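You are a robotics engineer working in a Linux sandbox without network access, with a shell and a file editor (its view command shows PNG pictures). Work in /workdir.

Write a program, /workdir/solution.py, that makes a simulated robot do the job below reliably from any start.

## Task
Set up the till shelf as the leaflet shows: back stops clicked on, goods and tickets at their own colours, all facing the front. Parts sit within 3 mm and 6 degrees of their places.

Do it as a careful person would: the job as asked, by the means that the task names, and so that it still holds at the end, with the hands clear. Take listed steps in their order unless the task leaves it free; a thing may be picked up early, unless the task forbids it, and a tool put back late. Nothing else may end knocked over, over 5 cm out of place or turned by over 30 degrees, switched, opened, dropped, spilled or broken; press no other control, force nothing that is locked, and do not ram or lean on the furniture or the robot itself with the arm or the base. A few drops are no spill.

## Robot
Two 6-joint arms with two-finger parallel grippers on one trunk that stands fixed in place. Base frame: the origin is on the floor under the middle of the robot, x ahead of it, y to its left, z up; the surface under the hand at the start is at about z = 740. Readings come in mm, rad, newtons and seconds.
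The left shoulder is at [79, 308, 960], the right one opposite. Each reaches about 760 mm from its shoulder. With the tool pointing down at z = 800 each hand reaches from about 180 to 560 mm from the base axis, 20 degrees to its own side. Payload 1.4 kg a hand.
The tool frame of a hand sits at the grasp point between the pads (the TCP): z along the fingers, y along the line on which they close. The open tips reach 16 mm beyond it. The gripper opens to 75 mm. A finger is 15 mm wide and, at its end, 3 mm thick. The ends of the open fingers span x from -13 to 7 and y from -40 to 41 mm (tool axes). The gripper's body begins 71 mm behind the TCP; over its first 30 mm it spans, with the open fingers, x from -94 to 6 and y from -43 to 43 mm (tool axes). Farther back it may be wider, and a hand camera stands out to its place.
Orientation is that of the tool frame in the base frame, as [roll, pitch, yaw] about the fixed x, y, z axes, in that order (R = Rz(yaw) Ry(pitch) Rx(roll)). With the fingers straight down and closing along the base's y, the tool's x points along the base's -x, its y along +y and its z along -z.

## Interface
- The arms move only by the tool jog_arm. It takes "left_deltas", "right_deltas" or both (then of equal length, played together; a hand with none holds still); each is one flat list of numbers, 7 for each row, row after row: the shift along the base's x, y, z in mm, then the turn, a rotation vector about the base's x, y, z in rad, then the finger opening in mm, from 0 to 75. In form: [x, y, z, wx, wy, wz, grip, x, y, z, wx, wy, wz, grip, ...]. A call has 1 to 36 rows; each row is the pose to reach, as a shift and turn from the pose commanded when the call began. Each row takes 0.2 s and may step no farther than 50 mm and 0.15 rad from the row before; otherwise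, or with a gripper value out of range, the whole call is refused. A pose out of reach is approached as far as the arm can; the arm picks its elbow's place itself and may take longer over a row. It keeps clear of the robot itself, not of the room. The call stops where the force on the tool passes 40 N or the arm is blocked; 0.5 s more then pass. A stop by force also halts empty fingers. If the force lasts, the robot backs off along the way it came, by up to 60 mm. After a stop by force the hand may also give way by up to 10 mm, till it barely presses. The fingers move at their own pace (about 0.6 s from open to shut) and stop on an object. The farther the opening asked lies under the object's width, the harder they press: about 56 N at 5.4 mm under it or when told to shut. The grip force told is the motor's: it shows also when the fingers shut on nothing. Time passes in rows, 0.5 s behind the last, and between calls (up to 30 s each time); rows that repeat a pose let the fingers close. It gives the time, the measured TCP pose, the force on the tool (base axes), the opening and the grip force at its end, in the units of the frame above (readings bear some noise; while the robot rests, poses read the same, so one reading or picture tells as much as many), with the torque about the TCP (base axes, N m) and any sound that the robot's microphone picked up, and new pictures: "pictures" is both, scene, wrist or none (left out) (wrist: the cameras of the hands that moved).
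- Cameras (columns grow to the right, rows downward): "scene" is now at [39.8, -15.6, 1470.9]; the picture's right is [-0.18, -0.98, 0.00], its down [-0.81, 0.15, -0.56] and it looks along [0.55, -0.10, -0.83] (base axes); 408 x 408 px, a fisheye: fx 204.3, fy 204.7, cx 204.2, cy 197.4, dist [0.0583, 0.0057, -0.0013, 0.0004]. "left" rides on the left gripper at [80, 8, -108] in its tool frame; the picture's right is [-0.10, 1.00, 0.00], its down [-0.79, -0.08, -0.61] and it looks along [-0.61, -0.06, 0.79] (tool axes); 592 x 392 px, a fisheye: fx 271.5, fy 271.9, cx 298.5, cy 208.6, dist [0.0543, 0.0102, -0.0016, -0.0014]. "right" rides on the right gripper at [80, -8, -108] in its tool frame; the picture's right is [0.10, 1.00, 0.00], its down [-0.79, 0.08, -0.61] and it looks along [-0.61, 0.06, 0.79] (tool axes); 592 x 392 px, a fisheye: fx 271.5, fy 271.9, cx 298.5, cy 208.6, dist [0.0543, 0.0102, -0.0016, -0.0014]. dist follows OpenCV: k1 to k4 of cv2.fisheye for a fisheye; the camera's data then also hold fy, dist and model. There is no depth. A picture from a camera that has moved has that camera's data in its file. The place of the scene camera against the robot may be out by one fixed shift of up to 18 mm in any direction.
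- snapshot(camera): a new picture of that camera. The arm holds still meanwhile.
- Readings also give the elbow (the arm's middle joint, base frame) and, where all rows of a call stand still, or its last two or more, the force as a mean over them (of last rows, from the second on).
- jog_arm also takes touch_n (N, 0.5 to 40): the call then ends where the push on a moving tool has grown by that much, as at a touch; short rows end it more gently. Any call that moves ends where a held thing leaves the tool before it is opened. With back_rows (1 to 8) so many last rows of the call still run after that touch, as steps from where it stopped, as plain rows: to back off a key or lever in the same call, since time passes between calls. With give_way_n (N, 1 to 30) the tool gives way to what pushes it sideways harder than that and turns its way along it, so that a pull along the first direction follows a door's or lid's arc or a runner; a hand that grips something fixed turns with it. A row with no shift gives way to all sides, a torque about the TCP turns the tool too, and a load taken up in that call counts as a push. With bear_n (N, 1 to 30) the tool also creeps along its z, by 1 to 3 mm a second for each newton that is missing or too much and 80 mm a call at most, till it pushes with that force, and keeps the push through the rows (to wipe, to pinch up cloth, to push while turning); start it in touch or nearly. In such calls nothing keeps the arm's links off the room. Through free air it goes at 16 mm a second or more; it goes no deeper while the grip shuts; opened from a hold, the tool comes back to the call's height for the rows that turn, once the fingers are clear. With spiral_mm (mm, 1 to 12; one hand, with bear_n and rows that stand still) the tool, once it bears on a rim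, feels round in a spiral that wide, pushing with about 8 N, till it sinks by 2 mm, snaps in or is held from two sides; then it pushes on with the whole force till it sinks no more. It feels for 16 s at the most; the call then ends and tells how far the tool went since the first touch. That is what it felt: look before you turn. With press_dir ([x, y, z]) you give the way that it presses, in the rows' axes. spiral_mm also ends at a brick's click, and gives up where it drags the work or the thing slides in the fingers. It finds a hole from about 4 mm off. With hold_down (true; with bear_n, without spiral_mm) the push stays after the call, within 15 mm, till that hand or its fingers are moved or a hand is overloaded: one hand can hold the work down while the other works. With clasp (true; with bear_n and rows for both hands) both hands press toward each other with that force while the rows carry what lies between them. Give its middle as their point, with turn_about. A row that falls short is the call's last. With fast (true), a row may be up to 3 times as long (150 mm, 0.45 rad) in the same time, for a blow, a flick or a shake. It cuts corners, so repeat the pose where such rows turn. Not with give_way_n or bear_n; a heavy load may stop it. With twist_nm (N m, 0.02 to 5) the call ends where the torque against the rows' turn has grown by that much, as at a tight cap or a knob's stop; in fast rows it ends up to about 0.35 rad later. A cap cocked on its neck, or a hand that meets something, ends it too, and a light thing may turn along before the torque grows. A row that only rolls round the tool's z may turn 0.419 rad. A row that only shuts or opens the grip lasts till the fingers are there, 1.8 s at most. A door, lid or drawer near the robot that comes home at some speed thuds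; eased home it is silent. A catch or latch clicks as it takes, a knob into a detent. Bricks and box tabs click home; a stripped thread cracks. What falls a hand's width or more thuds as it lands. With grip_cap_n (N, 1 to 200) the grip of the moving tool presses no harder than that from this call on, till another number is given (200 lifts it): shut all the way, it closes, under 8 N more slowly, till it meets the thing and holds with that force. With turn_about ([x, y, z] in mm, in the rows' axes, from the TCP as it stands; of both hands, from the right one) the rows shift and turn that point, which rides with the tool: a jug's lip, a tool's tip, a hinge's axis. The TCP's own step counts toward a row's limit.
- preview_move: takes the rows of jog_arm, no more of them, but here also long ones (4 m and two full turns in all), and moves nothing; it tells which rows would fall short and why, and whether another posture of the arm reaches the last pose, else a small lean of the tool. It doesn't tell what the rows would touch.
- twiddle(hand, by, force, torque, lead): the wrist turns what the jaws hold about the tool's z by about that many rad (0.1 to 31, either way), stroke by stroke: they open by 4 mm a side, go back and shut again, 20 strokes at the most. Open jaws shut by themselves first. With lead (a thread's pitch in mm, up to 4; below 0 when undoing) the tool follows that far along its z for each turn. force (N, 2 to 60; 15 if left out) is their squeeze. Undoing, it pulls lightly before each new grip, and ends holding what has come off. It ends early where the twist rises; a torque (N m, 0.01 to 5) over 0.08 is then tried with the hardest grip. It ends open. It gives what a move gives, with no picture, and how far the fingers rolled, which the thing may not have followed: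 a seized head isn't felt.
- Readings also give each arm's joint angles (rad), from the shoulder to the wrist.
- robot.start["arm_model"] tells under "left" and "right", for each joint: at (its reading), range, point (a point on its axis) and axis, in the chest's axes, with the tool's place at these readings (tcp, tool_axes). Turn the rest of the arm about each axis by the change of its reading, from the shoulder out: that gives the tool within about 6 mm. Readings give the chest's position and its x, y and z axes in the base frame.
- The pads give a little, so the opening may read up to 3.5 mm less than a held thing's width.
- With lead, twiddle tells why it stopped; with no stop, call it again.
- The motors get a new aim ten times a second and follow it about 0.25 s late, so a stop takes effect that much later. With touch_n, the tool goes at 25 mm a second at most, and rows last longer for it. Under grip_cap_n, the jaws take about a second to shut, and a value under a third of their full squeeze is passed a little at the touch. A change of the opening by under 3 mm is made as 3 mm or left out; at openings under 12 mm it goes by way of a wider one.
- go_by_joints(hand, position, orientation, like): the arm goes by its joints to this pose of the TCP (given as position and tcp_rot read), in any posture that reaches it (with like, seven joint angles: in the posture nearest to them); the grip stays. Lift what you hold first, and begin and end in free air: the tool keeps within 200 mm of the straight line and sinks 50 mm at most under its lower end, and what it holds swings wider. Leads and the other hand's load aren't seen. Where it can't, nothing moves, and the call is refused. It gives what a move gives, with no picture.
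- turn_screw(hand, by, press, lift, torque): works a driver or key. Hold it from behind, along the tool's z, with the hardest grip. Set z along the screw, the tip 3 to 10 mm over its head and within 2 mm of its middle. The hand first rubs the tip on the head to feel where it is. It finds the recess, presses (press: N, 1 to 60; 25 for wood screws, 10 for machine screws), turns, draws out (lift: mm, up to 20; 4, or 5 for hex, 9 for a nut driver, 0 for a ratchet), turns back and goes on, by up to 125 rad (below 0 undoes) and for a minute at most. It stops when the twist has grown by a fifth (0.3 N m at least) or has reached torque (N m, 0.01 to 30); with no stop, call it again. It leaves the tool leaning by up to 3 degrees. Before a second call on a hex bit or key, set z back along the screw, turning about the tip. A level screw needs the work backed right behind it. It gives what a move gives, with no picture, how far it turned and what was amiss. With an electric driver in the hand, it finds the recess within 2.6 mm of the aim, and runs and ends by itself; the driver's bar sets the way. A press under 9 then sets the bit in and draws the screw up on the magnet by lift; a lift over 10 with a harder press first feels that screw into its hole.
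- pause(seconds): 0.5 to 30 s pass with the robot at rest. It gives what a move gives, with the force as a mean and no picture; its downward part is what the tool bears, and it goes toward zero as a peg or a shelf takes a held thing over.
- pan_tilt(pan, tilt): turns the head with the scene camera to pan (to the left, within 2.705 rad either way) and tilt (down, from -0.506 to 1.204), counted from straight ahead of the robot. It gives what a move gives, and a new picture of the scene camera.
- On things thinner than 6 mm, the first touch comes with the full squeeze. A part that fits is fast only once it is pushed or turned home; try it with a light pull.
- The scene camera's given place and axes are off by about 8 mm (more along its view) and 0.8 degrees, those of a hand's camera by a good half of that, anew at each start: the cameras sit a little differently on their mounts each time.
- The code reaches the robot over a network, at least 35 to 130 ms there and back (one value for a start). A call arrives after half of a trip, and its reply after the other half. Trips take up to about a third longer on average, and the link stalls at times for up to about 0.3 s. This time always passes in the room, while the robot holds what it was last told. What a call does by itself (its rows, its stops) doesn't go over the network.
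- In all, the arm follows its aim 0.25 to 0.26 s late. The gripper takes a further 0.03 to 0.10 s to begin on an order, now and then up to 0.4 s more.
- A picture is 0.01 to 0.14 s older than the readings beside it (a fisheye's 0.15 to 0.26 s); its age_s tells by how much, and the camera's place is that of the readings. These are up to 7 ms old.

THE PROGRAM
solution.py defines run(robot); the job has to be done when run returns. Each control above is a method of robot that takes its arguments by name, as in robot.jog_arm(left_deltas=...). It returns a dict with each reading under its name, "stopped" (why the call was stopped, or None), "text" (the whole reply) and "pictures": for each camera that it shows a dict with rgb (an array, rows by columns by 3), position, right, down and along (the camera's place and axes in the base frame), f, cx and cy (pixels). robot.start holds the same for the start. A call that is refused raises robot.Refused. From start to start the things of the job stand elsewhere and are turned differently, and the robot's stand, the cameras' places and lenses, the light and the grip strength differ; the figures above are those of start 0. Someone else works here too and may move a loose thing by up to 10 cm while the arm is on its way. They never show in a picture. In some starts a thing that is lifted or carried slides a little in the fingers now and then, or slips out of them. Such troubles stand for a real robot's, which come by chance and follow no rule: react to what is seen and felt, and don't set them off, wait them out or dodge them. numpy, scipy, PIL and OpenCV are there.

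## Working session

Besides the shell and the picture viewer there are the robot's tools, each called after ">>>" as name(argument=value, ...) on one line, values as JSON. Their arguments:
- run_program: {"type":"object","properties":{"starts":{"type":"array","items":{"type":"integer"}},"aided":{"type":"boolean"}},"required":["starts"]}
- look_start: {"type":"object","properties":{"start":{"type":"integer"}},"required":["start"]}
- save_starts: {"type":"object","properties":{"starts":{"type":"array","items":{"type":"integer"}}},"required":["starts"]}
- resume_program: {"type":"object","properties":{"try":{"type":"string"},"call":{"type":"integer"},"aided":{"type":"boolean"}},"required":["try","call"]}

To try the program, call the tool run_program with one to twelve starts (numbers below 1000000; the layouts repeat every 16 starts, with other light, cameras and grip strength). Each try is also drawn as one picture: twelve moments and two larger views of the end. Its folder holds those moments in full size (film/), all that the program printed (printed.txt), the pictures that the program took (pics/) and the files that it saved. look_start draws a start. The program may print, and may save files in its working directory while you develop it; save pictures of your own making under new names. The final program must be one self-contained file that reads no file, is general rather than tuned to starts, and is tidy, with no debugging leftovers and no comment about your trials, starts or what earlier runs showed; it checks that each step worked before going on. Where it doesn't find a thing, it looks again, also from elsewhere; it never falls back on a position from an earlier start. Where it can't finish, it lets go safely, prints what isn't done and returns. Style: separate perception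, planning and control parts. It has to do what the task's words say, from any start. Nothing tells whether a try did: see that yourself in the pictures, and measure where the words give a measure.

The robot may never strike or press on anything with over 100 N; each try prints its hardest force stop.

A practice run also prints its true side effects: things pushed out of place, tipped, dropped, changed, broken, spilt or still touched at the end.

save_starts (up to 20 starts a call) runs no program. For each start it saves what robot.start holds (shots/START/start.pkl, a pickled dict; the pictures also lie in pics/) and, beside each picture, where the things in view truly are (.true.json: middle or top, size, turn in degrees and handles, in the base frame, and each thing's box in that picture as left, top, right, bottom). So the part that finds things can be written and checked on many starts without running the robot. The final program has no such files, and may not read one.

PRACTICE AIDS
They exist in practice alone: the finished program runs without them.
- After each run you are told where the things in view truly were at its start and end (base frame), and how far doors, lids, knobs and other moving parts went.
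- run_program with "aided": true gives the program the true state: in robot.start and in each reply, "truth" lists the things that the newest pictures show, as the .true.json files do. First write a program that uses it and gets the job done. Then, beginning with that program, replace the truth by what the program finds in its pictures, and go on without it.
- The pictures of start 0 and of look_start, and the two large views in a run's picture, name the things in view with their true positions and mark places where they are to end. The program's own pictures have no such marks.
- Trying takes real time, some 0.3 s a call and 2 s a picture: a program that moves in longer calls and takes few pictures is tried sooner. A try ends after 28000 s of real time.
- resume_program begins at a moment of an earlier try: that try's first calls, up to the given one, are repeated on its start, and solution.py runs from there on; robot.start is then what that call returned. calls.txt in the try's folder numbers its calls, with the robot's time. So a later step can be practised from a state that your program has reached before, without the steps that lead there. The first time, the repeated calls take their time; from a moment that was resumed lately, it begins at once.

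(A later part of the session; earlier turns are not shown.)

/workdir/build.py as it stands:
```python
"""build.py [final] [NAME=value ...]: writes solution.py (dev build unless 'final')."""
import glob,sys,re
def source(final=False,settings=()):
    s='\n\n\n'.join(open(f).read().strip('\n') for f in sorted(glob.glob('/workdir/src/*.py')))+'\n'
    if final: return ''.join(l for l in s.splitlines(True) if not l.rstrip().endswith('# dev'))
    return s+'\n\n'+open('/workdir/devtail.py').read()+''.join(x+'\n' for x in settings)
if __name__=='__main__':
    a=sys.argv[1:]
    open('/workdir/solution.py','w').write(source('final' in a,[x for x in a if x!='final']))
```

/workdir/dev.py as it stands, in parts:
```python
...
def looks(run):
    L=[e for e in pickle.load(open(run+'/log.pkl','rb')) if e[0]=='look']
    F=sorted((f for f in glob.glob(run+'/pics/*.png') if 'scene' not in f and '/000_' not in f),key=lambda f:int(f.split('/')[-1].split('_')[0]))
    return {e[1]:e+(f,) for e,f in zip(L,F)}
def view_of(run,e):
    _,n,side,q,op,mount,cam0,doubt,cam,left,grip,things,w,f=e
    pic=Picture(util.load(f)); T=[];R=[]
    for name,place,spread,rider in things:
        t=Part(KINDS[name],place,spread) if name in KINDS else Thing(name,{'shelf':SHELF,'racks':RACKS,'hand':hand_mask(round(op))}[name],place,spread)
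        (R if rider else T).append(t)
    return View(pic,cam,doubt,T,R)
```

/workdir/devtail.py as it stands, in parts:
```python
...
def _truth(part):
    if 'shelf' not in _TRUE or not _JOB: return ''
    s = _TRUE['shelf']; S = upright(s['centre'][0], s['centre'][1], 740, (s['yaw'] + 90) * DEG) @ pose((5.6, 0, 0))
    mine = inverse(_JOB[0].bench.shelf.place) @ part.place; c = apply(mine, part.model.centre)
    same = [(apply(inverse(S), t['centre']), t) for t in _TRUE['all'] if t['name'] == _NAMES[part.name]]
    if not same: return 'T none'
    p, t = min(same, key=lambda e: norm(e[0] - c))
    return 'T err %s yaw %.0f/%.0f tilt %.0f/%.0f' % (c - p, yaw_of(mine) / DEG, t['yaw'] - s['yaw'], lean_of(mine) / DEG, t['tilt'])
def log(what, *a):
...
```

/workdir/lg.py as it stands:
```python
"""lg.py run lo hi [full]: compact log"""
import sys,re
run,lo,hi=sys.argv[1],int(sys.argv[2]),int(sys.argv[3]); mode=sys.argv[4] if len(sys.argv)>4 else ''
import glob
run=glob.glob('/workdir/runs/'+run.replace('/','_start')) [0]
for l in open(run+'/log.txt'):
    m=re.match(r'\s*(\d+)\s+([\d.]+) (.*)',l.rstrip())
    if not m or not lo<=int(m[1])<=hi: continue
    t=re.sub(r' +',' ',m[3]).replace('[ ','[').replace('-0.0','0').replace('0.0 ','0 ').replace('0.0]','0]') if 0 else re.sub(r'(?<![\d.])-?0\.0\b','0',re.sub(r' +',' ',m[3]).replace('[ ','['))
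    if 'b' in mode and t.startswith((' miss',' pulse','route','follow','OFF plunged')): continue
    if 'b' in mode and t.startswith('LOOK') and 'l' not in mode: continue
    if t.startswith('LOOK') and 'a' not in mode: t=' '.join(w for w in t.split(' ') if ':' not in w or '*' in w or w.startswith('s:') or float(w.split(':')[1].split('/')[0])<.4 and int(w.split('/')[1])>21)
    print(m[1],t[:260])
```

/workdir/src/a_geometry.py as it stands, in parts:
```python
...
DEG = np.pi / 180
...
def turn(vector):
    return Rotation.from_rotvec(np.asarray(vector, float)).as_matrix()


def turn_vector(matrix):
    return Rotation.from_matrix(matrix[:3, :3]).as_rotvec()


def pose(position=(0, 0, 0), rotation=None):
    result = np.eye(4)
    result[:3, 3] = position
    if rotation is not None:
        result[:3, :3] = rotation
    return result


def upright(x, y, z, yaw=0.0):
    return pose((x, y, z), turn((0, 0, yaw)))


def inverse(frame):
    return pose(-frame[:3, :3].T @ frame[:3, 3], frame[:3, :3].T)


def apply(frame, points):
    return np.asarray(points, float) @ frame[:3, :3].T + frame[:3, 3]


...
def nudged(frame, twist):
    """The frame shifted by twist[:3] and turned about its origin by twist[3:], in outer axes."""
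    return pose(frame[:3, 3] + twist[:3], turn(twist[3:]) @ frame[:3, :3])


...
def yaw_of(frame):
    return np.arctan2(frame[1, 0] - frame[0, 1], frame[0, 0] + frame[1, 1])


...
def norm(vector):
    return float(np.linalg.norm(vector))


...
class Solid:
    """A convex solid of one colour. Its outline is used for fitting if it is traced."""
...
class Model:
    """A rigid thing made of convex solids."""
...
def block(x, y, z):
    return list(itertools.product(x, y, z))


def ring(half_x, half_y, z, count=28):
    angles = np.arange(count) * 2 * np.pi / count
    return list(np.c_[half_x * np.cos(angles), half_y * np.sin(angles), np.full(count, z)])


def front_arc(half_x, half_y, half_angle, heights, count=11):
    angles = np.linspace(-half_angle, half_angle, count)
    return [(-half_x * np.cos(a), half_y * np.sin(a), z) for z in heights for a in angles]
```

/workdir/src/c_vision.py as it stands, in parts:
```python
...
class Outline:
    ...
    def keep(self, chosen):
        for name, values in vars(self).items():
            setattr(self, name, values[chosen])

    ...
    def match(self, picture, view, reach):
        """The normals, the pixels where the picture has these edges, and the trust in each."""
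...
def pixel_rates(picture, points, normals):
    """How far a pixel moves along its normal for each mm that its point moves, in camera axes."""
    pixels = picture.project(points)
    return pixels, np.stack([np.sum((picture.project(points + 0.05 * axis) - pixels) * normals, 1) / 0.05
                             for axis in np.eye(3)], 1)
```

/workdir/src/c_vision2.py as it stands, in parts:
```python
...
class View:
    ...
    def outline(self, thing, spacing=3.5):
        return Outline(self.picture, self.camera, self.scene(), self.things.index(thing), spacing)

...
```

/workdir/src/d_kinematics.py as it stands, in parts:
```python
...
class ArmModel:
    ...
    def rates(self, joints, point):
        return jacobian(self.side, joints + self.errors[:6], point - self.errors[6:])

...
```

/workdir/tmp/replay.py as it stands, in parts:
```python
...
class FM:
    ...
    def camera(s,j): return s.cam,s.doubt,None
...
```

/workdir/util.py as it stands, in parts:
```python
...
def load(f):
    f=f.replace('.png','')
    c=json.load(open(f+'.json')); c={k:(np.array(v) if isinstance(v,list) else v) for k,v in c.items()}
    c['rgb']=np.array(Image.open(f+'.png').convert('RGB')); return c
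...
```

```bash
cd /workdir && python lg.py 022/37 3677 3730 bl | cut -c1-190 | head -24; echo ...; python lg.py 022/37 4112 4140 l | grep -v " miss\|route" | cut -c1-190 | head -50
```

```text
3677 LOOK l tool [-0.3 -0.4 -0.8] [0 0.1 0] s:1.00/55 bb*:0.92/305 col 0.94 T err [-0.1 -0.6 -0.6] yaw 24/24 tilt 0/0
3679 grip 0 -> 48.6 N 17.3 None
3682 LOOK l tool [0.5 0.9 4.9] [0 -0.7 0.2] grip [1.5 0.1 -0.6] [0.1 -0.8 -0.1] s:0.93/28 bb*:0.76/242 col 0.94 T err [0.3 0.5 -1.0] yaw -0/-1 tilt 1/0
3685 LOOK l tool [-0.4 0.8 -0.7] [0 0.1 0.1] grip [-0.1 -0.1 0] [-0.1 0 -0.1] s:0.92/35 bb*:0.80/237 col 0.94 T err [0.5 -0.1 -1.2] yaw 0/0 tilt 0/1
3687 LOOK l tool [0 -0.1 0.1] [0 -0.1 0] grip [0 0 0] [0 0 0.1] s:0.94/31 bb*:0.79/239 col 0.94 T err [0.3 -0.2 -1.1] yaw -0/-1 tilt 1/1
3687 OFF lined front blue box [-2.3 0 61.3] [0.2 -0.5 0] T err [0.3 -0.2 -1.1] yaw -0/-1 tilt 1/1
3689 LOOK l tool [0.2 0 -0.2] [0 0 0] grip [0 0 -0.2] [-0.1 0.1 -0.1] s:0.88/59 bb*:0.85/238 col 0.94 T err [0.8 -0.3 -1.1] yaw -0/-1 tilt 3/4
3689 OFF seen front blue box [-10.1 -0.3 42.3] [0 2.8 -0.2] T err [0.8 -0.3 -1.1] yaw -0/-1 tilt 3/4
3691 LOOK l tool [0.1 0 -0.4] [0.1 0 -0.1] grip [0 0.1 0.1] [0 -0.1 0] s:0.91/80 bb*:0.84/241 col 0.94 T err [0.7 -0.5 -0.6] yaw -0/-1 tilt 1/2
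3691 OFF lined front blue box [2.2 -0.1 17.8] [0.3 0.5 -0.1] T err [0.7 -0.5 -0.6] yaw -0/-1 tilt 1/2
3693 LOOK l tool [0.4 0.3 0.6] [0 -0.1 0] grip [-2.5 -0.3 0.8] [-0.1 1.1 0.1] s:0.90/97 bb*:0.85/253 col 0.95 T err [0.1 0.3 -0.9] yaw 0/-1 tilt 2/4
3693 OFF seen front blue box [-0.1 -0.3 12.5] [0.4 2.1 0] T err [0.1 0.3 -0.9] yaw 0/-1 tilt 2/4
3695 LOOK l tool [-0.1 0 0.2] [0 0 0] grip [-3.0 -0.2 0.6] [-0.1 1.5 0] s:0.91/93 bb*:0.86/249 col 0.95 T err [0.3 0.2 -1.4] yaw 0/0 tilt 3/5
3695 OFF seen front blue box [-0.2 -0.4 12.0] [0.4 3.3 0] T err [0.3 0.2 -1.4] yaw 0/0 tilt 3/5
3703 SOUGHT blue box [-0.1 0 0] [0 0 -0.1] support 0.88 -> 0.87
3703 LOOK l tool [-0.3 0.1 -0.7] [0 0.1 0] grip [-8.8 -0.3 1.6] [-0.2 4.5 -0.1] s:0.93/80 bb*:0.88/249 col 0.94 T err [0.5 0 -0.5] yaw 0/0 tilt 4/5
3711 SOUGHT blue box [-0.1 0 0] [0 0.1 0.1] support 0.93 -> 0.92
3711 LOOK l tool [0 -0.3 0] [0 0 -0.1] grip [-10.6 -0.4 2.0] [-0.2 5.4 0.4] s:0.88/60 bb*:0.92/228 col 0.94 T err [0.9 -0.5 -0.5] yaw 1/0 tilt 5/6
3719 LOOK l tool [-0.2 -0.1 -0.1] [0 0 -0.1] grip [-9.8 -0.6 1.8] [-0.3 5.0 0.1] s:0.95/44 bb*:0.91/235 col 0.94 T err [0.9 -0.2 -0.2] yaw 1/0 tilt 4/5
3727 SOUGHT blue box [-0.2 0 0] [0 0.1 0.2] support 0.83 -> 0.83
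3727 LOOK l tool [-0.3 0.2 -0.3] [-0.1 0 0] grip [-10.7 -0.4 1.9] [-0.2 5.4 0.3] s:0.97/39 bb*:0.84/241 col 0.96 T err [0.3 -0.1 -0.1] yaw 1/1 tilt 4/5
3727 OFF lined front blue box [-1.2 -1.7 12.5] [0.4 4.3 1.1] T err [0.3 -0.1 -0.1] yaw 1/1 tilt 4/5
3729 SOUGHT blue box [-0.1 0 0] [0 0 0.1] support 0.93 -> 0.93
3729 LOOK l tool [0.1 0.1 0.5] [0.1 -0.1 0] grip [-11.0 -1.0 3.0] [-0.4 5.6 0.3] s:0.98/40 bb*:0.93/284 col 0.95 T err [-0.1 0.2 -0.4] yaw 1/1 tilt 10/11
...
4112 LOOK l tool [0.5 0 -0.7] [0.1 0.2 0.1] s:0.93/67 bt*:0.94/131 bb:0.02/51 col 0.92 T err [-0.4 0 0.2] yaw 0/0 tilt 0/0
4113  pulse [3 0 0 -11 -18 -3] -> [13 -1 1 -20 -18 -3]
4114  pulse [-6 0 0 7 -9 0] -> [-4 0 -1 8 -12 -1]
4115 grip 0 -> 47.3 N 32.0 None
4116 follow l 3 rows, short [0 -1 3 3 1 0] [0 -1 -1 1 0 0] mm [-1.1 -1.0 -0.5] open 47.3
4117 follow l 18 rows, short [-1 -2 3 -9 -9 1] [-1 1 1 -1 1 -1] mm [0.9 -1.8 0.8] open 47.3
4118 LOOK l tool [1.5 -1.1 2.3] [0.5 -0.3 -0.4] grip [-1.5 0.3 0.2] [0.5 1.8 -0.1] s:0.90/313 bb:0.02/55 bt*:1.00/131 col 0.97 T err [0.9 0 -0.9] yaw -0/0 tilt 2/2
4119 follow l 3 rows, short [1 -1 4 -5 1 2] [1 1 1 -1 -1 -1] mm [-0.6 0.5 -0.2] open 47.3
4120 LOOK l tool [0 -0.1 -0.3] [0 0.1 0] grip [0.7 0 0] [0 -1.2 -0.1] s:0.88/348 d:0.24/41 bb:0.00/58 bt*:0.99/137 col 0.92 T err [0.8 0.3 -0.9] yaw -0/0 tilt 1/1
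4121  pulse [0 0 0 7 4 0] -> [-2 0 0 13 2 -1]
4122  pulse [0 0 0 -5 5 0] -> [0 0 0 -5 2 1]
4123 LOOK l tool [0 0.1 -0.1] [-0.1 0.1 0] grip [0.2 0 0] [0 -0.5 0.1] s:0.87/322 d:0.24/42 bb:0.00/28 bt*:0.98/136 col 0.93 T err [1.1 -0.5 -0.8] yaw 0/0 tilt 1/1
4123 OFF lined blue ticket [2.3 -0.5 15.8] [0 -1.0 0] T err [1.1 -0.5 -0.8] yaw 0/0 tilt 1/1
4124 !! ['stopped in row 3 (left hand): the force on the tool passed its limit at 40 N (the readings are from after the stop); the commanded pose is now the measured one']
4124 RETRY the left arm was stopped: stopped in row 3 (left hand): the force on the tool passed its limit at 40 N (the readings are from after the stop); the commanded pose is now the measur
4125 follow l 3 rows, short [0 1 5 0 -1 -1] [0 -1 -1 1 0 0] mm [-2.1 -0.3 -1.5] open 47.3
4126 follow l 2 rows, short [-1 -5 3 -5 1 0] [0 -1 1 1 0 0] mm [0.4 -0.1 1.1] open 47.3
4127 LOOK l tool [0.3 -0.6 0.4] [0 0 -0.1] grip [-1.2 0 0.2] [-0.2 2.1 0.1] s:0.93/312 bb:0.02/54 bt*:1.00/133 col 0.97 T err [0.6 -0.4 -0.3] yaw 0/0 tilt 3/1
4128 follow l 3 rows, short [0 1 -4 -3 -1 2] [0 1 1 -1 0 0] mm [2.1 0 1.1] open 47.3
4129  pulse [0 0 0 -9 0 0] -> [1 0 0 -15 -2 0]
4130 LOOK l tool [-0.4 0.3 -0.1] [0 0 0] grip [-0.1 0 0] [0.1 0.4 0] s:0.88/327 d:0.30/46 bb:0.00/48 bt*:0.99/135 col 0.96 T err [0.6 -0.5 -0.2] yaw 0/1 tilt 0/2
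4130 OFF lined blue ticket [3.3 0.5 17.5] [0 -0.1 0.1] T err [0.6 -0.5 -0.2] yaw 0/1 tilt 0/2
4131  pulse [0 49 0 0 0 0] -> [1 46 -2 -20 -2 2]
4131 OFF plunged blue ticket [0.2 0.3 6.5] [-0.1 1.3 0]
4132 LOOK l tool [0.2 -0.2 0.3] [0 -0.1 0] grip [1.1 -0.1 -0.1] [-0.1 -1.7 0] s:0.83/325 bt*:0.80/110 col 0.92 T err [1.5 0.1 -0.9] yaw -0/0 tilt 1/1
4132 OFF seen blue ticket [1.5 0 6.8] [-0.2 -0.6 -0.1] T err [1.5 0.1 -0.9] yaw -0/0 tilt 1/1
4133  pulse [0 15 0 0 0 0] -> [0 2 1 -3 0 0]
4133 OFF plunged blue ticket [1.6 -0.1 6.4] [-0.2 -0.6 -0.1]
4134 LOOK l tool [0.1 0 0.2] [0 -0.1 0] grip [0 0 0] [0 0 0] s:0.85/320 bt*:0.79/111 col 0.93 T err [0.7 0.1 -1.0] yaw -0/0 tilt 1/1
4134 OFF seen blue ticket [1.6 0 6.7] [-0.2 -0.6 -0.1] T err [0.7 0.1 -1.0] yaw -0/0 tilt 1/1
4135 follow l 2 rows, short [-2 -4 3 6 -3 0] [-1 -1 -1 1 1 0] mm [-1.6 -1.2 -0.1] open 47.3
4136  pulse [0 0 0 9 -6 0] -> [0 0 0 7 -7 1]
4137 LOOK l tool [-0.1 0.2 -0.5] [0 0.1 0] grip [0.1 0 0.1] [0.1 -0.5 -0.1] s:0.87/324 d:0.24/41 bt*:0.97/137 col 0.92 T err [0.8 0.3 -0.9] yaw -0/0 tilt 0/0
4137 OFF lined blue ticket [2.7 0.2 15.7] [-0.1 -0.2 -0.1] T err [0.8 0.3 -0.9] yaw -0/0 tilt 0/0
4138 !! ['stopped in row 3 (left hand): the force on the tool passed its limit at 40 N (the readings are from after the stop); the commanded pose is now the measured one']
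4138 RETRY the left arm was stopped: stopped in row 3 (left hand): the force on the tool passed its limit at 40 N (the readings are from after the stop); the commanded pose is now the measur
4139 follow l 3 rows, short [0 1 0 5 -1 0] [0 -1 -1 1 0 0] mm [-1.4 -0.1 -1.1] open 47.3
4140 follow l 2 rows, short [0 1 -2 1 -4 -2] [0 -1 1 -1 1 0] mm [0.4 -0.6 0] open 47.3
```

```bash
cd /workdir && sed -n '/^class Outline/,$p' src/c_vision.py; sed -n '/^class Solid/,/def cast/p' src/a_geometry.py; python -c "
import json;d=json.load(open('start0/pics/000_scene.true.json')) if __import__('os').path.exists('start0/pics/000_scene.true.json') else None;print(str(d)[:300])"; ls start0/pics
```

```text
class Outline:
    """Points on the visible edges of one of the things, with the colours to both their sides."""

    def __init__(self, picture, camera, things, index, spacing=3.5):
        model, place = things[index]
        view = inverse(camera) @ place
        facing = (model.normals @ inverse(view)[:3, 3] + model.offsets > 0)[model.edges[:, 2:4]]
        edges = model.edges[(facing.sum(1) == 1) | (facing.all(1) & model.sharp)]
        ends = model.points[edges[:, :2]]
        ends_seen = picture.project(apply(view, ends))
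        lengths = np.minimum(np.linalg.norm(ends_seen[:, 0] - ends_seen[:, 1], axis=1), 400)
        counts = np.diff(np.rint(np.r_[0, np.cumsum(lengths)] / spacing)).astype(int)
        which = np.repeat(np.arange(len(edges)), counts)
        share = (np.arange(len(which)) - np.repeat(np.cumsum(counts) - counts, counts) + 0.5) / counts[which]
        self.edge, self.share, self.crowd = edges[which], share, counts[which]
        self.tangent = unit(ends[which, 1] - ends[which, 0])
        self.points = ends[which, 0] + share[:, None] * (ends[which, 1] - ends[which, 0])
        self.keep(picture.shows(picture.project(apply(view, self.points)), 4))

        pixels, normals = self.seen(picture, view)
        probes = pixels + normals * np.array([-1.8, -0.4, 0.4, 1.8])[:, None, None]
        depth, owner, solid, colour = (v.reshape(4, -1) for v in
                                       cast(things, camera, picture.rays(probes.reshape(-1, 2))))
        own = (owner[1:3] == index) & (solid[1:3] == self.edge[:, 4])
        unhidden = np.all(own | (depth[1:3] > np.linalg.norm(apply(view, self.points), axis=1) - 4), 0)
        self.before, self.behind = colour[1], colour[2]
        flush = (self.before == self.behind) & ~own.all(0)
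        alike = np.isin(colour[1:3], (WHITE, SLATE, PALE)).all(0) & (colour[1:3] == PALE).any(0)
        self.behind = np.where(alike, self.before, self.behind)
        self.clean = (colour[0] == colour[1]) & (colour[2] == colour[3])
        self.keep(own.any(0) & unhidden & ~flush & (colour != MASKED).all(0))

    def keep(self, chosen):
        for name, values in vars(self).items():
            setattr(self, name, values[chosen])

    def seen(self, picture, view):
        pixels = picture.project(apply(view, self.points))
        along = unit(picture.project(apply(view, self.points + 0.3 * self.tangent)) - pixels)
        return pixels, along[:, ::-1] * [1, -1]

    def agreement(self, picture, pixels, normals, gap=2.0):
        """How well the colours to both sides of the pixels fit, from -1 to 1."""
        score = 0
        for mine, other, side in ((self.before, self.behind, -1), (self.behind, self.before, 1)):
            colours = np.maximum(mine, 0)
            contrast = (picture.chance_at(pixels + side * gap * normals, colours)
                        - picture.chance_at(pixels - side * gap * normals, colours))
            score = score + contrast * np.where(mine < 0, 0, np.where(other < 0, 1, 0.5))
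        return score

    def match(self, picture, view, reach):
        """The normals, the pixels where the picture has these edges, and the trust in each."""
        pixels, normals = self.seen(picture, view)
        steps = np.arange(-reach - 1.5, reach + 1.51, 0.5)
        line = pixels + steps[:, None, None] * normals
        along = normals[:, ::-1] * [1, -1]
        tones = sum(cv2.remap(picture.smooth, (line + side * along).astype(np.float32), None, cv2.INTER_LINEAR,
                              borderMode=cv2.BORDER_REPLICATE) for side in (-1, 0, 1)) / 3
        slope = np.linalg.norm(tones[4:] - tones[:-4], axis=2) / np.exp(picture.level)
        steps, line = steps[3:-3], line[3:-3]
        lower, middle, upper = slope[:-2], slope[1:-1], slope[2:]
        crease = self.before == self.behind
        fitting = np.where(crease, 0.3 * (reach <= 2.5), np.maximum(self.agreement(picture, line, normals), 0))
        trust = fitting * np.clip((middle - 0.04) / 0.12, 0, 1) * ((middle >= lower) & (middle > upper))
        best = np.argmax(trust * np.exp(-0.5 * (steps[:, None] / reach) ** 2) * (0.5 + np.minimum(middle, 0.5)), 0)
        at = (best, np.arange(len(best)))
        fine = 0.25 * (upper[at] - lower[at]) / np.maximum(2 * middle[at] - upper[at] - lower[at], 1e-6)
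        found = pixels + (steps[best] + np.clip(fine, -0.25, 0.25))[:, None] * normals
        return normals, found, trust[at] * np.where(self.clean, 1, 0.5)


def pixel_rates(picture, points, normals):
    """How far a pixel moves along its normal for each mm that its point moves, in camera axes."""
    pixels = picture.project(points)
    return pixels, np.stack([np.sum((picture.project(points + 0.05 * axis) - pixels) * normals, 1) / 0.05
                             for axis in np.eye(3)], 1)
class Solid:
    """A convex solid of one colour. Its outline is used for fitting if it is traced."""

    def __init__(self, points, colour, traced=True):
        self.points, self.colour, self.traced = np.asarray(points, float), colour, traced
        hull = ConvexHull(self.points)
        scaled = hull.equations * [1, 1, 1, 0.02]
        face = np.argmax(np.abs(scaled[:, None] - scaled[None]).max(2) < 1e-4, 1)
        firsts, face = np.unique(face, return_inverse=True)
        self.normals, self.offsets = hull.equations[firsts, :3], hull.equations[firsts, 3]
        self.edges = np.array([(*np.delete(hull.simplices[i], k), face[i], face[j])
                               for i, row in enumerate(hull.neighbors) for k, j in enumerate(row)
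                               if face[i] < face[j]])
        self.low, self.high = self.points.min(0), self.points.max(0)


class Model:
    """A rigid thing made of convex solids."""

    def __init__(self, solids):
        self.solids = solids
        self.low = np.array([s.low for s in solids])
        self.high = np.array([s.high for s in solids])
        self.colours = np.array([s.colour for s in solids])
        self.points = np.vstack([s.points for s in solids])
        self.normals = np.vstack([s.normals for s in solids])
        self.offsets = np.concatenate([s.offsets for s in solids])
        first_point = np.cumsum([0] + [len(s.points) for s in solids])
        self.first_face = np.cumsum([0] + [len(s.offsets) for s in solids])
        self.edges = np.vstack([np.c_[s.edges[:, :2] + first_point[i], s.edges[:, 2:] + self.first_face[i],
                                      np.full(len(s.edges), i)] for i, s in enumerate(solids)])
        self.edges = self.edges[np.array([s.traced for s in solids])[self.edges[:, 4]]]
        self.sharp = np.sum(self.normals[self.edges[:, 2]] * self.normals[self.edges[:, 3]], 1) < np.cos(35 * DEG)
        self.centre = (self.low.min(0) + self.high.max(0)) / 2
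        self.radius = np.linalg.norm(self.points - self.centre, axis=1).max()

    def cast(self, origin, rays):
None
000_left.json
000_left.png
000_right.json
000_right.png
000_scene.json
000_scene.png
```

```bash
cd /workdir && sed -i 's/@ pose((5.6, 0, 0))/@ pose((6.0, 0, 0))/' devtail.py && cat > tmp/cal.py <<'EOF'
import sys; sys.path.insert(0,'/workdir')
from dev import *
np.set_printoptions(precision=2,suppress=True,linewidth=170,floatmode="fixed")
NAMES={'green bottle':'hand gel bottle','pink bottle':'bubble mix bottle','blue box':'cotton bud box','back stop':'back stop',**{c+' ticket':c+' price ticket' for c in('pink','blue','green')}}
def box(p): return [block((-p[0],p[0]),(-p[1],p[1]),(0,p[2])),block((p[0]-1.6,p[0]),(-p[3],p[3]),(p[2],p[4])),block((-p[0]-.1,-p[0]+.9),(-p[5],p[5]),(p[6],p[7]))]
def tick(p): return [block((-1.5,1.5),(-p[0],p[0]),(p[1],p[2])),block((-1.6,-1.4),(-p[3],p[3]),(p[4],p[5]))]
def bott(p): return [ring(p[0],p[1],0)+ring(p[0],p[1],p[2])+ring(p[3],p[4],p[5]),ring(p[6],p[6],p[5])+ring(p[6],p[6],p[7]),front_arc(p[0]+.3,p[1]+.3,p[10]*DEG,(p[8],p[9]))]
def stop(p): return [block((p[0],-8.6),(-p[1],p[1]),(0,p[2])),block((-8.6,p[3]),(-p[4],p[4]),(0,p[5])),block((-8.6,10.6),(-1.3,1.3),(p[5],))+block((-8.6,),(-1.3,1.3),(51.4,))]
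SPEC={'box':(box,[17.9,38.4,91.6,24.9,117.7,31,18.1,64.4],59.0),'ticket':(tick,[24.1,.7,42,21.35,14.3,28.75],21.0),
 'green bottle':(bott,[18.6,31.1,85.9,11.7,15.6,102.3,11.95,125.5,15.3,72.1,55.2],63.0),'pink bottle':(bott,[24.9,24.9,82.3,13.9,13.9,98.2,14.05,121.5,17.5,68.2,55.2],61.0),'stop':(stop,[-11.5,19.9,68,11.2,10,29.7],34.0)}
word=sys.argv[1]; f,p0,cz=SPEC[word]; p0=np.array(p0,float); pts=lambda p:np.vstack(f(p))
data=[]
for run in sorted(glob.glob('runs/022_*')):
    LG=pickle.load(open(run+'/log.pkl','rb')); TR={e[1]:e[2] for e in LG if e[0]=='truth'}; LK=looks(run); got=[]; shelf=None; last=None
    for n,e in LK.items():
        shelf=next((t for t in TR[n] if t['name']=='till shelf'),shelf)
        if shelf is None: continue
        S=upright(shelf['centre'][0],shelf['centre'][1],740,(shelf['yaw']+90)*DEG)@pose((6,0,0)); M=e[11][0][1] if e[11][0][0]=='shelf' else None
        if M is None: continue
        for i,(name,place,spread,rider) in enumerate(e[11]):
            if word in name and name in NAMES and norm(place[:3,3]-e[8][:3,3])<260:
                c=apply(place,(0,0,cz)); same=[(apply(M@inverse(S),t['centre']),t) for t in TR[n] if t['name']==NAMES[name]]
                if not same: continue
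                q,t=min(same,key=lambda s:norm(s[0]-c))
                if norm(q-c)<3.5 and t['tilt']<4 and norm((inverse(M)@place)[:2,3])<130 and (last is None or norm(last-e[8][:3,3])>6 or not rider): got.append((e,i,q,rider)); last=e[8][:3,3]
    held=[g for g in got if g[3]]; free=[g for g in got if not g[3]]
    for g in held[::max(len(held)//9,1)][:10]+free[::max(len(free)//4,1)][:5]: data.append((run,)+g)
print(len(data),'views',sum(d[4] for d in data),'held')
V=[]
for run,e,i,q,rider in data:
    v=view_of(run,e); name,place=e[11][i][:2]; t=[t for t in v.things if t.name==name and np.allclose(t.place,place)][0]; V.append((v,t,q,rider,place.copy()))
p=p0.copy(); sig=np.full(len(p),1.0)
def run(p,fitp,usetruth,its):
    for it in range(its):
        N=np.diag(1/sig**2); b=(p0-p)/sig**2; P=pts(p); dP=[(pts(p+.01*e)-P)/.01 for e in np.eye(len(p))]; errs=[]; keep=[]; rs=[]
        for v,t,q,rider,pl0 in V:
            t.model=Model([Solid(s,c) for s,c in zip(f(p),t.model.colours)]); o=v.outline(t,3)
            if len(o.points)<25: continue
            tc=inverse(v.camera)@t.place; nrm,found,trust=o.match(v.picture,tc,2.0); px,rates=pixel_rates(v.picture,apply(tc,o.points),nrm)
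            r=np.sum((found-px)*nrm,1); w=trust/(1+(r/.6)**2)/(1+o.crowd/15)/.6; rw=rates@v.camera[:3,:3].T; c=apply(t.place,(0,0,cz))
            A=np.c_[rw,np.cross(apply(t.place,o.points)-c,rw)]; rm=rates@tc[:3,:3]
            B=np.stack([np.sum((d[o.edge[:,0]]*(1-o.share[:,None])+d[o.edge[:,1]]*o.share[:,None])*rm,1) for d in dP],1)
            s=np.r_[[.5]*3 if usetruth else [5]*3,np.array([1.5,1.5,3] if rider else [.2,.2,3])*DEG]; pr=np.r_[q-c,turn_vector((pl0[:3,:3] if rider else turn((0,0,yaw_of(pl0))))@t.place[:3,:3].T)]
            H=A.T@(A*w[:,None])+np.diag(1/s**2); g=A.T@(w*r)+pr/s**2; C=A.T@(B*w[:,None]); Hi=np.linalg.inv(H)
            N+=B.T@(B*w[:,None])-C.T@Hi@C; b+=B.T@(w*r)-C.T@Hi@g; keep.append((t,Hi,g,C)); errs.append(np.r_[c-q,rider]); rs.append(np.average(np.abs(r),weights=w+1e-9))
        dp=np.linalg.solve(N,b)*fitp; p=p+dp
        for t,Hi,g,C in keep: t.place=nudged(t.place@pose((0,0,cz)),Hi@(g-C@dp))@pose((0,0,-cz))
    errs=np.array(errs); h=errs[:,3]>0; print(' held err',errs[h,:3].mean(0),errs[h,:3].std(0),'free',errs[~h,:3].mean(0) if (~h).any() else '','res %.3f'%np.mean(rs)); return p,N
run(p,0,0,4); p,N=run(p,1,1,6); print(p0,'\n',p,'\n',np.sqrt(np.diag(np.linalg.inv(N)))); run(p,0,0,4)
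EOF
(python tmp/cal.py box > tmp/o1 2>&1; python tmp/cal.py "green bottle" >> tmp/o1 2>&1) & (python tmp/cal.py ticket > tmp/o2 2>&1; python tmp/cal.py "pink bottle" >> tmp/o2 2>&1; python tmp/cal.py stop >> tmp/o2 2>&1); wait; cat tmp/o1 tmp/o2
```

```text
42 views 24 held
 held err [ 1.20  0.33 -1.62] [0.45 0.43 0.70] free [ 0.19  0.05 -0.44] res 0.244
 held err [ 0.07  0.38 -0.14] [0.38 0.38 0.33] free [-0.23  0.12  0.19] res 0.212
[ 17.90  38.40  91.60  24.90 117.70  31.00  18.10  64.40] 
 [ 17.95  37.72  91.31  24.70 117.50  30.52  17.40  64.20] 
 [0.04 0.03 0.10 0.04 0.09 0.03 0.15 0.11]
 held err [ 0.09  0.39 -0.16] [0.43 0.39 0.36] free [-0.54  0.17  0.41] res 0.204
46 views 26 held
 held err [ 0.12  0.63 -0.61] [0.51 0.33 0.46] free [ 0.38 -0.19 -0.26] res 0.210
 held err [0.08 0.58 0.09] [0.35 0.31 0.26] free [-0.03 -0.02 -0.08] res 0.198
[ 18.60  31.10  85.90  11.70  15.60 102.30  11.95 125.50  15.30  72.10  55.20] 
 [ 18.98  31.38  84.38  11.90  15.24 101.99  12.08 124.55  15.34  72.00  54.61] 
 [0.09 0.04 0.13 0.07 0.08 0.11 0.04 0.11 0.16 0.12 0.15]
 held err [0.08 0.60 0.10] [0.46 0.32 0.43] free [ 0.20 -0.35 -0.10] res 0.184
29 views 19 held
 held err [ 1.20 -0.05 -0.78] [0.46 0.24 0.32] free [ 0.93 -0.23 -1.11] res 0.180
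 held err [0.03 0.04 0.04] [0.21 0.21 0.31] free [-0.12 -0.07 -0.12] res 0.178
[24.10  0.70 42.00 21.35 14.30 28.75] 
 [23.91  0.39 41.51 21.09 13.99 28.23] 
 [0.04 0.13 0.10 0.03 0.11 0.10]
 held err [0.09 0.04 0.02] [0.50 0.23 0.30] free [-0.34 -0.06 -0.03] res 0.174
51 views 33 held
 held err [-0.23 -0.03 -0.40] [0.51 0.55 0.46] free [ 0.40  0.61 -0.98] res 0.196
 held err [-0.05 -0.04  0.08] [0.40 0.48 0.33] free [ 0.06  0.18 -0.10] res 0.201
[ 24.90  24.90  82.30  13.90  13.90  98.20  14.05 121.50  17.50  68.20  55.20] 
 [ 25.00  25.08  81.15  13.97  13.89  97.58  13.98 121.59  17.22  67.57  54.31] 
 [0.10 0.03 0.11 0.09 0.06 0.09 0.05 0.09 0.15 0.11 0.20]
 held err [-0.11 -0.05  0.14] [0.51 0.54 0.44] free [ 0.57  0.59 -0.42] res 0.189
23 views 9 held
 held err [ 0.20  0.43 -0.34] [0.55 0.23 0.40] free [-0.01  0.08 -0.37] res 0.162
 held err [ 0.01  0.36 -0.05] [0.29 0.20 0.28] free [-0.03  0.08 -0.01] res 0.162
[-11.50  19.90  68.00  11.20  10.00  29.70] 
 [-11.31  19.95  67.58  11.20  10.00  29.70] 
 [0.14 0.05 0.20 1.00 1.00 1.00]
 held err [ 0.14  0.43 -0.18] [0.57 0.24 0.40] free [-0.30  0.09  0.28] res 0.146
```

```bash
cd /workdir && python lg.py 022/38 528 640 b | cut -c1-170 | head -14; echo ...;  python lg.py 022/38 741 800 l | grep -v "route" | cut -c1-170 | head -44
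```

```text
557 OFF lined front blue box [-21.8 -1.5 60.8] [-0.7 12.4 -0.3] T err [0.9 1.3 -1.0] yaw -0/-1 tilt 12/13
559 OFF seen front blue box [-47.6 -2.3 47.4] [-0.9 20.1 -0.3] T err [0.7 0.6 -0.6] yaw -0/-1 tilt 20/21
591 OFF lined front blue box [-12.7 0.3 23.5] [0.2 10.4 -0.9] T err [3.0 1.0 2.2] yaw -1/-1 tilt 10/12
593 OFF seen front blue box [-23.8 -0.5 16.9] [0.1 15.1 -0.9] T err [0.5 0.3 -0.5] yaw -1/-1 tilt 15/16
625 OFF lined front blue box [-15.4 -1.6 23.8] [-0.3 11.8 -1.3] T err [2.7 1.5 0.2] yaw -1/-1 tilt 12/13
627 OFF seen front blue box [-26.8 -2.1 17.5] [-0.4 16.6 -1.3] T err [1.1 0.1 -0.3] yaw -1/-1 tilt 17/17
627 RETRY the blue box has slid too far in the fingers
630 RETRY the blue box has slid too far in the fingers
630 SETBACK the blue box has slid too far in the fingers
...
741 follow l 7 rows, short [-5 92 22 -388 57 252] [-1 1 -1 1 1 -1] mm [6.6 -2.3 4.6] open 48.8
742 LOOK l tool [-0.1 -0.1 0.9] [0 -0.1 0] grip [0 -0.1 0] [-0.1 -0.1 0] s:0.81/75 bb*:0.77/331 col 0.91 T err [0.7 1.4 0.4] yaw 24/24 tilt 5/6
743 follow l 7 rows, short [-4 107 3 -398 44 266] [-1 1 1 -1 1 1] mm [9.1 -6.4 2.9] open 48.8
743  miss [2.4 -1.7 0.5 -0.7 -3.9 0]
744  pulse [-4 53 -43 -53 85 10] -> [-1 0 -90 305 45 -229]
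744  miss [2.4 -1.7 0.5 -0.1 -4.2 -0.6]
745  pulse [-9 51 -36 -56 85 16] -> [-9 7 -92 259 33 -196]
745  miss [2.6 -1.3 -1.4 0.8 -3.9 -1.0]
746  pulse [-4 57 -23 -55 76 16] -> [-2 27 -81 203 15 -160]
746  miss [2.5 -0.8 -1.7 1.2 -3.7 -1.3]
747  pulse [-4 52 -13 -50 73 17] -> [-1 21 -47 130 11 -96]
747  miss [2.4 -1.2 -1.6 0.8 -3.5 -1.5]
748  pulse [-4 47 -12 -51 67 13] -> [-1 12 -18 45 3 -38]
748  miss [2.4 -1.1 -1.1 0.7 -3.4 -1.6]
749  pulse [-4 43 -12 -48 66 14] -> [0 11 -19 32 2 -31]
750 LOOK l tool [0.1 0.2 1.1] [-0.3 -0.2 0.2] grip [-0.2 -0.1 0.1] [0 0.1 -0.1] s:0.78/142 bb*:0.81/332 col 0.94 T err [1.7 1.1 0.6] yaw 35/35 tilt 4/5
751 follow l 19 rows, short [-3 103 17 -392 45 260] [1 1 1 -1 -1 1] mm [6.3 -2.1 0.8] open 48.8
751  miss [2.2 -0.9 -0.2 -0.2 -3.7 0.1]
752  pulse [-3 50 -33 -47 86 7] -> [0 0 -82 307 47 -232]
752  miss [2.3 -1.3 0.5 0 -4.1 -0.6]
753  pulse [-9 48 -32 -51 84 15] -> [-7 5 -93 275 33 -208]
753  miss [2.4 -1.1 -1.5 0.9 -3.8 -1.1]
754  pulse [-5 55 -20 -51 75 15] -> [-3 19 -68 193 18 -149]
754  miss [2.4 -1.2 -2.0 1.1 -3.5 -1.3]
755  pulse [-4 54 -15 -52 68 15] -> [-1 28 -52 126 4 -97]
755  miss [2.4 -0.9 -1.2 0.9 -3.6 -1.5]
756  pulse [-4 45 -11 -48 70 13] -> [0 18 -35 65 8 -53]
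756  miss [2.2 -0.4 -1.3 1.1 -3.4 -1.6]
757  pulse [-5 38 0 -46 66 13] -> [0 5 1 33 2 -29]
758 LOOK l tool [-0.6 1.2 -0.4] [0.3 0.1 0.2] grip [0 0 0] [0 0 0] s:0.79/150 bb*:0.79/330 col 0.95 T err [1.6 2.0 0.8] yaw 35/35 tilt 4/5
759 follow l 19 rows, short [-5 103 12 -385 45 253] [1 1 1 -1 -1 1] mm [6.5 -3.4 1.1] open 48.8
759  miss [2.2 -1.2 -0.1 -0.4 -3.7 0.1]
760  pulse [-4 51 -35 -48 85 7] -> [-1 -4 -78 310 47 -237]
760  miss [2.3 -1.6 0.5 0 -4.1 -0.6]
761  pulse [-9 50 -36 -53 83 16] -> [-11 7 -100 294 35 -220]
761  miss [2.7 -1.3 -1.4 0.7 -3.8 -1.0]
762  pulse [-2 56 -23 -55 74 15] -> [1 23 -78 197 17 -157]
762  miss [2.4 -1.0 -2.1 1.3 -3.6 -1.3]
763  pulse [-4 54 -13 -50 70 17] -> [-3 28 -45 138 6 -108]
763  miss [2.6 -1.2 -0.8 0.7 -3.6 -1.5]
764  pulse [-3 44 -17 -50 69 17] -> [0 16 -35 67 7 -56]
764  miss [2.4 -0.8 -1.1 1.0 -3.4 -1.6]
765  pulse [-3 41 -10 -44 65 16] -> [-1 7 -11 53 0 -38]
766 LOOK l tool [1.7 -2.7 0.7] [-0.6 -0.5 0] grip [0 0 0] [0 0 0] s:0.84/146 bb*:0.81/331 col 0.94 T err [3.6 -1.2 0.8] yaw 35/35 tilt 4/5
```

```bash
cd /workdir && python lg.py 022/37 3762 3783 l | cut -c1-250 | head -40; python lg.py 022/35 660 900 b | grep -v "OFF\|PLAN\|grip" | cut -c1-150 | head -20
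```

```text
3762  pulse [0 82 0 0 0 0] -> [-5 -1 -82 210 1 -6]
3762 OFF plunged front blue box [-27.9 -4.3 16.5] [0.6 27.3 2.0]
3763 SOUGHT blue box [-0.1 0 0] [0 0.1 0] support 0.84 -> 0.84
3763 LOOK l tool [0.3 0.1 2.2] [0.1 -0.2 0.1] grip [-3.2 0 2.3] [-0.1 1.9 -0.2] s:0.94/28 bb*:0.84/312 col 0.91 T err [0.2 -0.3 -0.9] yaw 2/2 tilt 29/30
3763 OFF seen front blue box [-30.4 -4.1 20.8] [0.7 29.0 1.9] T err [0.2 -0.3 -0.9] yaw 2/2 tilt 29/30
3763 RETRY the blue box has slid too far in the fingers
3764 follow l 5 rows, short [13 12 122 -243 -8 10] [0 -1 -1 1 0 0] mm [1.4 4.1 -7.2] open 48.4
3764 route left [[440, 322, 962], [440, 322, 918]]
3765 follow l 12 rows, short [23 211 68 -401 -18 2] [1 1 1 -1 -1 1] mm [1.3 5.6 -3.2] open 48.4
3766 LOOK l tool [0 -0.8 -1.1] [-0.2 0.2 -0.1] grip [-0.2 0 0] [0 0.4 0.1] bb*:0.85/312 col 0.93 T err [0.9 0.4 -0.8] yaw -0/0 tilt 17/17
3766 RETRY the blue box has slid too far in the fingers
3767 follow l 4 rows, short [15 73 108 -296 -12 3] [0 -1 -1 1 0 0] mm [0.9 3.7 -4.6] open 48.4
3767 route left [[440, 322, 922], [440, 322, 913]]
3768 follow l 8 rows, short [26 216 61 -406 -24 4] [1 1 1 -1 -1 1] mm [3.7 5.8 -1.1] open 48.4
3769 LOOK l tool [0.9 -0.5 0.1] [0 0 -0.1] grip [0.1 0 0] [0 -0.1 0] s:1.00/11 bb*:0.83/315 col 0.93 T err [0.9 0.3 -0.8] yaw -0/0 tilt 18/18
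3769 RETRY the blue box has slid too far in the fingers
3770 follow l 4 rows, short [15 69 109 -286 -10 3] [0 -1 -1 1 0 0] mm [0.9 3.8 -6.1] open 48.4
3770 SETBACK the blue box has slid too far in the fingers
3770 route left [[366, 310, 950], [361, 114, 787]]
3771 follow l 15 rows, short [-28 242 94 -332 -107 50] [-1 1 -1 -1 1 1] mm [-23.1 6.4 -54.8] open 48.6
3772 RETRY the left arm is held up
3772 route left [[361, 114, 787]]
3773 follow l 7 rows, short [8 250 104 -378 -52 52] [-1 1 1 -1 -1 1] mm [-15.6 25.4 -50.2] open 48.6
3774 RETRY the left arm is held up
3775 follow l 2 rows, short [-7 48 137 -393 12 183] [0 -1 0 1 0 0] mm [0.3 4.1 -8.1] open 48.4
3775 route left [[361, 114, 787]]
3776 follow l 9 rows, short [11 245 98 -396 -28 33] [-1 1 1 -1 -1 1] mm [-12.7 25.5 -44.3] open 48.4
3777 RETRY the left arm is held up
3778 follow l 2 rows, short [-5 43 154 -383 7 180] [0 -1 -1 1 0 0] mm [-1.9 8.8 -12.3] open 48.4
3778 SETBACK the left arm is held up
3778 route left [[323, 123, 784]]
3779 !! ["left hand out of reach, approached as far as the arm can: row 7 (row 7: the arm would meet the robot's body; short by 9.0 mm and 0.017 rad)"]
3779 follow l 10 rows, short [-30 309 250 -839 10 324] [-1 1 1 -1 1 1] mm [-20.8 41.3 -35.0] open 48.4
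3780 RETRY the left arm is held up
3780 route left [[368, 41, 919], [323, 123, 784]]
3781 !! ["left hand out of reach, approached as far as the arm can: row 15 (row 15: the arm would meet the robot's body; short by 9.0 mm and 0.017 rad)", 'stopped in row 16 (left hand): the held thing left the tool; the commanded pose is now the meas
3781 RETRY the left arm was stopped: stopped in row 16 (left hand): the held thing left the tool; the commanded pose is now the measured one
3781 SETBACK the left arm was stopped: stopped in row 16 (left hand): the held thing left the tool; the commanded pose is now the measured one
3782 grip 72.0 -> 71.5 N 0 None
3782 route left [[357, 138, 911], [142, 492, 1079], [124, 514, 1028]]
681 SOUGHT pink bottle [5.9 2.6 7.0] [0.5 -0.7 -0.1] support 0.13 -> 0.76
685 SOUGHT blue box [8.6 -1.7 0] [0 0 1.0] support 0.18 -> 0.88
685 SOUGHT green bottle [7.4 -0.9 0] [0 0 2.6] support 0.01 -> 0.92
691 SETBACK the fingers missed the blue box
694 SOUGHT blue box [-15.0 4.6 0] [0 0 -0.9] support 0.06 -> 0.46
694 SOUGHT green bottle [-13.8 1.3 0] [0 0 -4.7] support 0.05 -> 0.60
694 SOUGHT pink bottle [-38.9 5.0 0.6] [0 0 -7.6] support 0.19 -> 0.56
696 SOUGHT green bottle [12.7 -1.7 0] [0 0 2.7] support 0.04 -> 0.85
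702 SETBACK the fingers missed the blue box
705 SOUGHT blue box [-8.8 1.9 0] [0 0 -0.4] support 0.28 -> 1.00
705 SOUGHT green bottle [-9.1 1.3 0] [0 0 -2.0] support 0.06 -> 0.75
715 SOUGHT blue box [-9.1 -1.1 -6.1] [-0.4 1.2 0.4] support 0.26 -> 0.83
730 SOUGHT blue box [-0.1 -0.1 0.1] [-0.1 0 -0.1] support 0.81 -> 0.81
745 SOUGHT green bottle [3.7 0.6 0] [0 0 1.2] support 0.17 -> 0.91
749 !! ['stopped in row 1 (right hand): the held thing left the tool; the commanded pose is now the measured one']
750 SETBACK the fingers missed the green bottle
753 SOUGHT green bottle [-7.6 1.6 0] [0 0 -0.6] support 0.19 -> 0.85
753 SOUGHT green bottle [-5.6 2.7 0] [0 0 0.2] support 0.17 -> 0.99
761 SOUGHT green bottle [3.5 0 -3.9] [0.2 -4.0 0.5] support 0.50 -> 0.86
842 SOUGHT pink bottle [4.2 7.8 10.3] [1.1 -0.9 0.7] support 0.07 -> 0.71
```

```bash
cd /workdir && grep -n "left the tool" runs/022_start35/log.txt | head -3 | cut -c1-60; python lg.py 022/35 682 712 l | grep -v " miss\|route\|pulse" | cut -c1-200 | head -40
```

```text
1058: 583  688.1 !! ['stopped in row 1 (right hand): the hel
1059: 583  688.1 SETBACK the right arm was stopped: stopped 
1393: 749  908.1 !! ['stopped in row 1 (right hand): the hel
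682 follow r 8 rows, short [-1 4 10 -1 2 -6] [-1 1 -1 1 1 -1] mm [-0.9 -1.2 -4.2] open 43.8
683 LOOK r tool [4.0 4.6 8.4] [1.0 -1.8 -0.1] s:0.92/541 d:0.00/35 pb*:0.93/73 col 0.97 T err [0 0.4 -1.0] yaw -1/-1 tilt 1/0
683 OFF again rear pink bottle [1.5 1.0 -0.5] [0.5 -0.6 -0.9] T err [0 0.4 -1.0] yaw -1/-1 tilt 1/0
683 PLAN blue box [442.0 -326.0 740.0] yaw -12 -> front blue box [483.0 -37.0] right tilt 25 yaw 0 cost 7.4
684 follow r 11 rows, short [-3 6 -8 -1 5 -5] [-1 -1 1 -1 -1 1] mm [2.3 -0.8 0.2] open 71.8
685 SOUGHT blue box [8.6 -1.7 0] [0 0 1.0] support 0.18 -> 0.88
685 SOUGHT green bottle [7.4 -0.9 0] [0 0 2.6] support 0.01 -> 0.92
685 LOOK r tool [-10.5 4.3 -8.6] [0.6 1.7 0.2] s:0.86/233 gb:0.10/42 bb*:0.99/198 col 0.97 T err [0.6 -0.5 -0.1] yaw -12/-13 tilt 0/0
685 PLAN blue box [442.0 -326.0 740.0] yaw -12 -> front blue box [483.0 -37.0] right tilt 25 yaw 0 cost 7.4
686 follow r 7 rows, short [0 11 -12 -1 0 6] [-1 1 1 -1 0 -1] mm [3.2 0.1 -0.7] open 71.8
687 LOOK r tool [-2.3 0 0] [0 0.1 -0.1] s:0.67/142 gb:0.09/45 pb:0.16/30 bb*:0.99/277 col 0.96 T err [-0.2 -0.1 -0.1] yaw -12/-13 tilt 0/0
690 grip 0 -> 0 N 0 None
691 grip 72.0 -> 72.2 N 0.1 None
692 follow r 5 rows, short [5 3 -1 3 -1 0] [1 -1 -1 1 -1 1] mm [-0.3 1.7 -0.8] open 72.2
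692 PLAN blue box [441.0 -326.0 740.0] yaw -12 -> front blue box [483.0 -37.0] right tilt 25 yaw 0 cost 7.4
693 follow r 2 rows, short [5 1 2 0 0 0] [1 1 -1 1 0 0] mm [-0.6 1.9 -1.0] open 72.2
694 SOUGHT blue box [-15.0 4.6 0] [0 0 -0.9] support 0.06 -> 0.46
694 SOUGHT green bottle [-13.8 1.3 0] [0 0 -4.7] support 0.05 -> 0.60
694 SOUGHT pink bottle [-38.9 5.0 0.6] [0 0 -7.6] support 0.19 -> 0.56
694 LOOK r tool [-1.7 0.4 7.7] [0.2 -0.6 -0.2] s:0.14/213 bb:0.32/109 bb*:0.96/145 col 0.96 T err [-15.3 2.4 -0.2] yaw -12/-13 tilt 0/0
694 PLAN blue box [426.0 -324.0 740.0] yaw -12 -> front blue box [483.0 -37.0] right tilt 25 yaw 0 cost 7.4
695 follow r 6 rows, short [5 29 -13 -28 0 10] [1 1 1 -1 -1 -1] mm [8.5 1.7 -4.8] open 72.2
696 SOUGHT green bottle [12.7 -1.7 0] [0 0 2.7] support 0.04 -> 0.85
696 LOOK r tool [-1.0 -0.1 -6.2] [-0.1 0.7 0] s:0.71/169 gb:0.20/37 bb*:0.93/254 col 0.95 T err [-2.4 0.1 -0.2] yaw -14/-14 tilt 0/0
701 grip 0 -> 0 N 46.1 None
702 grip 72.0 -> 71.6 N 0 None
703 follow r 5 rows, short [5 7 -5 7 -2 0] [1 -1 -1 1 -1 1] mm [-0.3 1.3 -1.4] open 71.6
703 PLAN blue box [439.0 -326.0 740.0] yaw -14 -> front blue box [483.0 -37.0] right tilt 25 yaw 0 cost 7.4
704 follow r 3 rows, short [4 6 -9 7 3 2] [1 1 -1 1 -1 0] mm [1.0 1.9 0.2] open 71.6
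705 SOUGHT blue box [-8.8 1.9 0] [0 0 -0.4] support 0.28 -> 1.00
705 SOUGHT green bottle [-9.1 1.3 0] [0 0 -2.0] support 0.06 -> 0.75
705 LOOK r tool [4.7 -1.8 7.7] [0.1 -2.0 -1.0] s:0.58/204 bb*:0.99/156 col 0.97 T err [-7.6 1.4 -0.2] yaw -16/-14 tilt 0/0
705 PLAN blue box [434.0 -325.0 740.0] yaw -15 -> front blue box [483.0 -37.0] right tilt 25 yaw 0 cost 7.4
706 follow r 6 rows, short [5 19 -16 -12 -12 3] [0 1 1 -1 0 0] mm [6.4 -0.6 -1.7] open 71.6
707 LOOK r tool [-3.1 1.7 -5.0] [0.1 1.0 0.5] s:0.73/138 bb*:0.42/253 col 0.93 T err [-0.4 0 -0.1] yaw -17/-16 tilt 0/1
712 grip 0 -> 48.6 N 17.6 None
```

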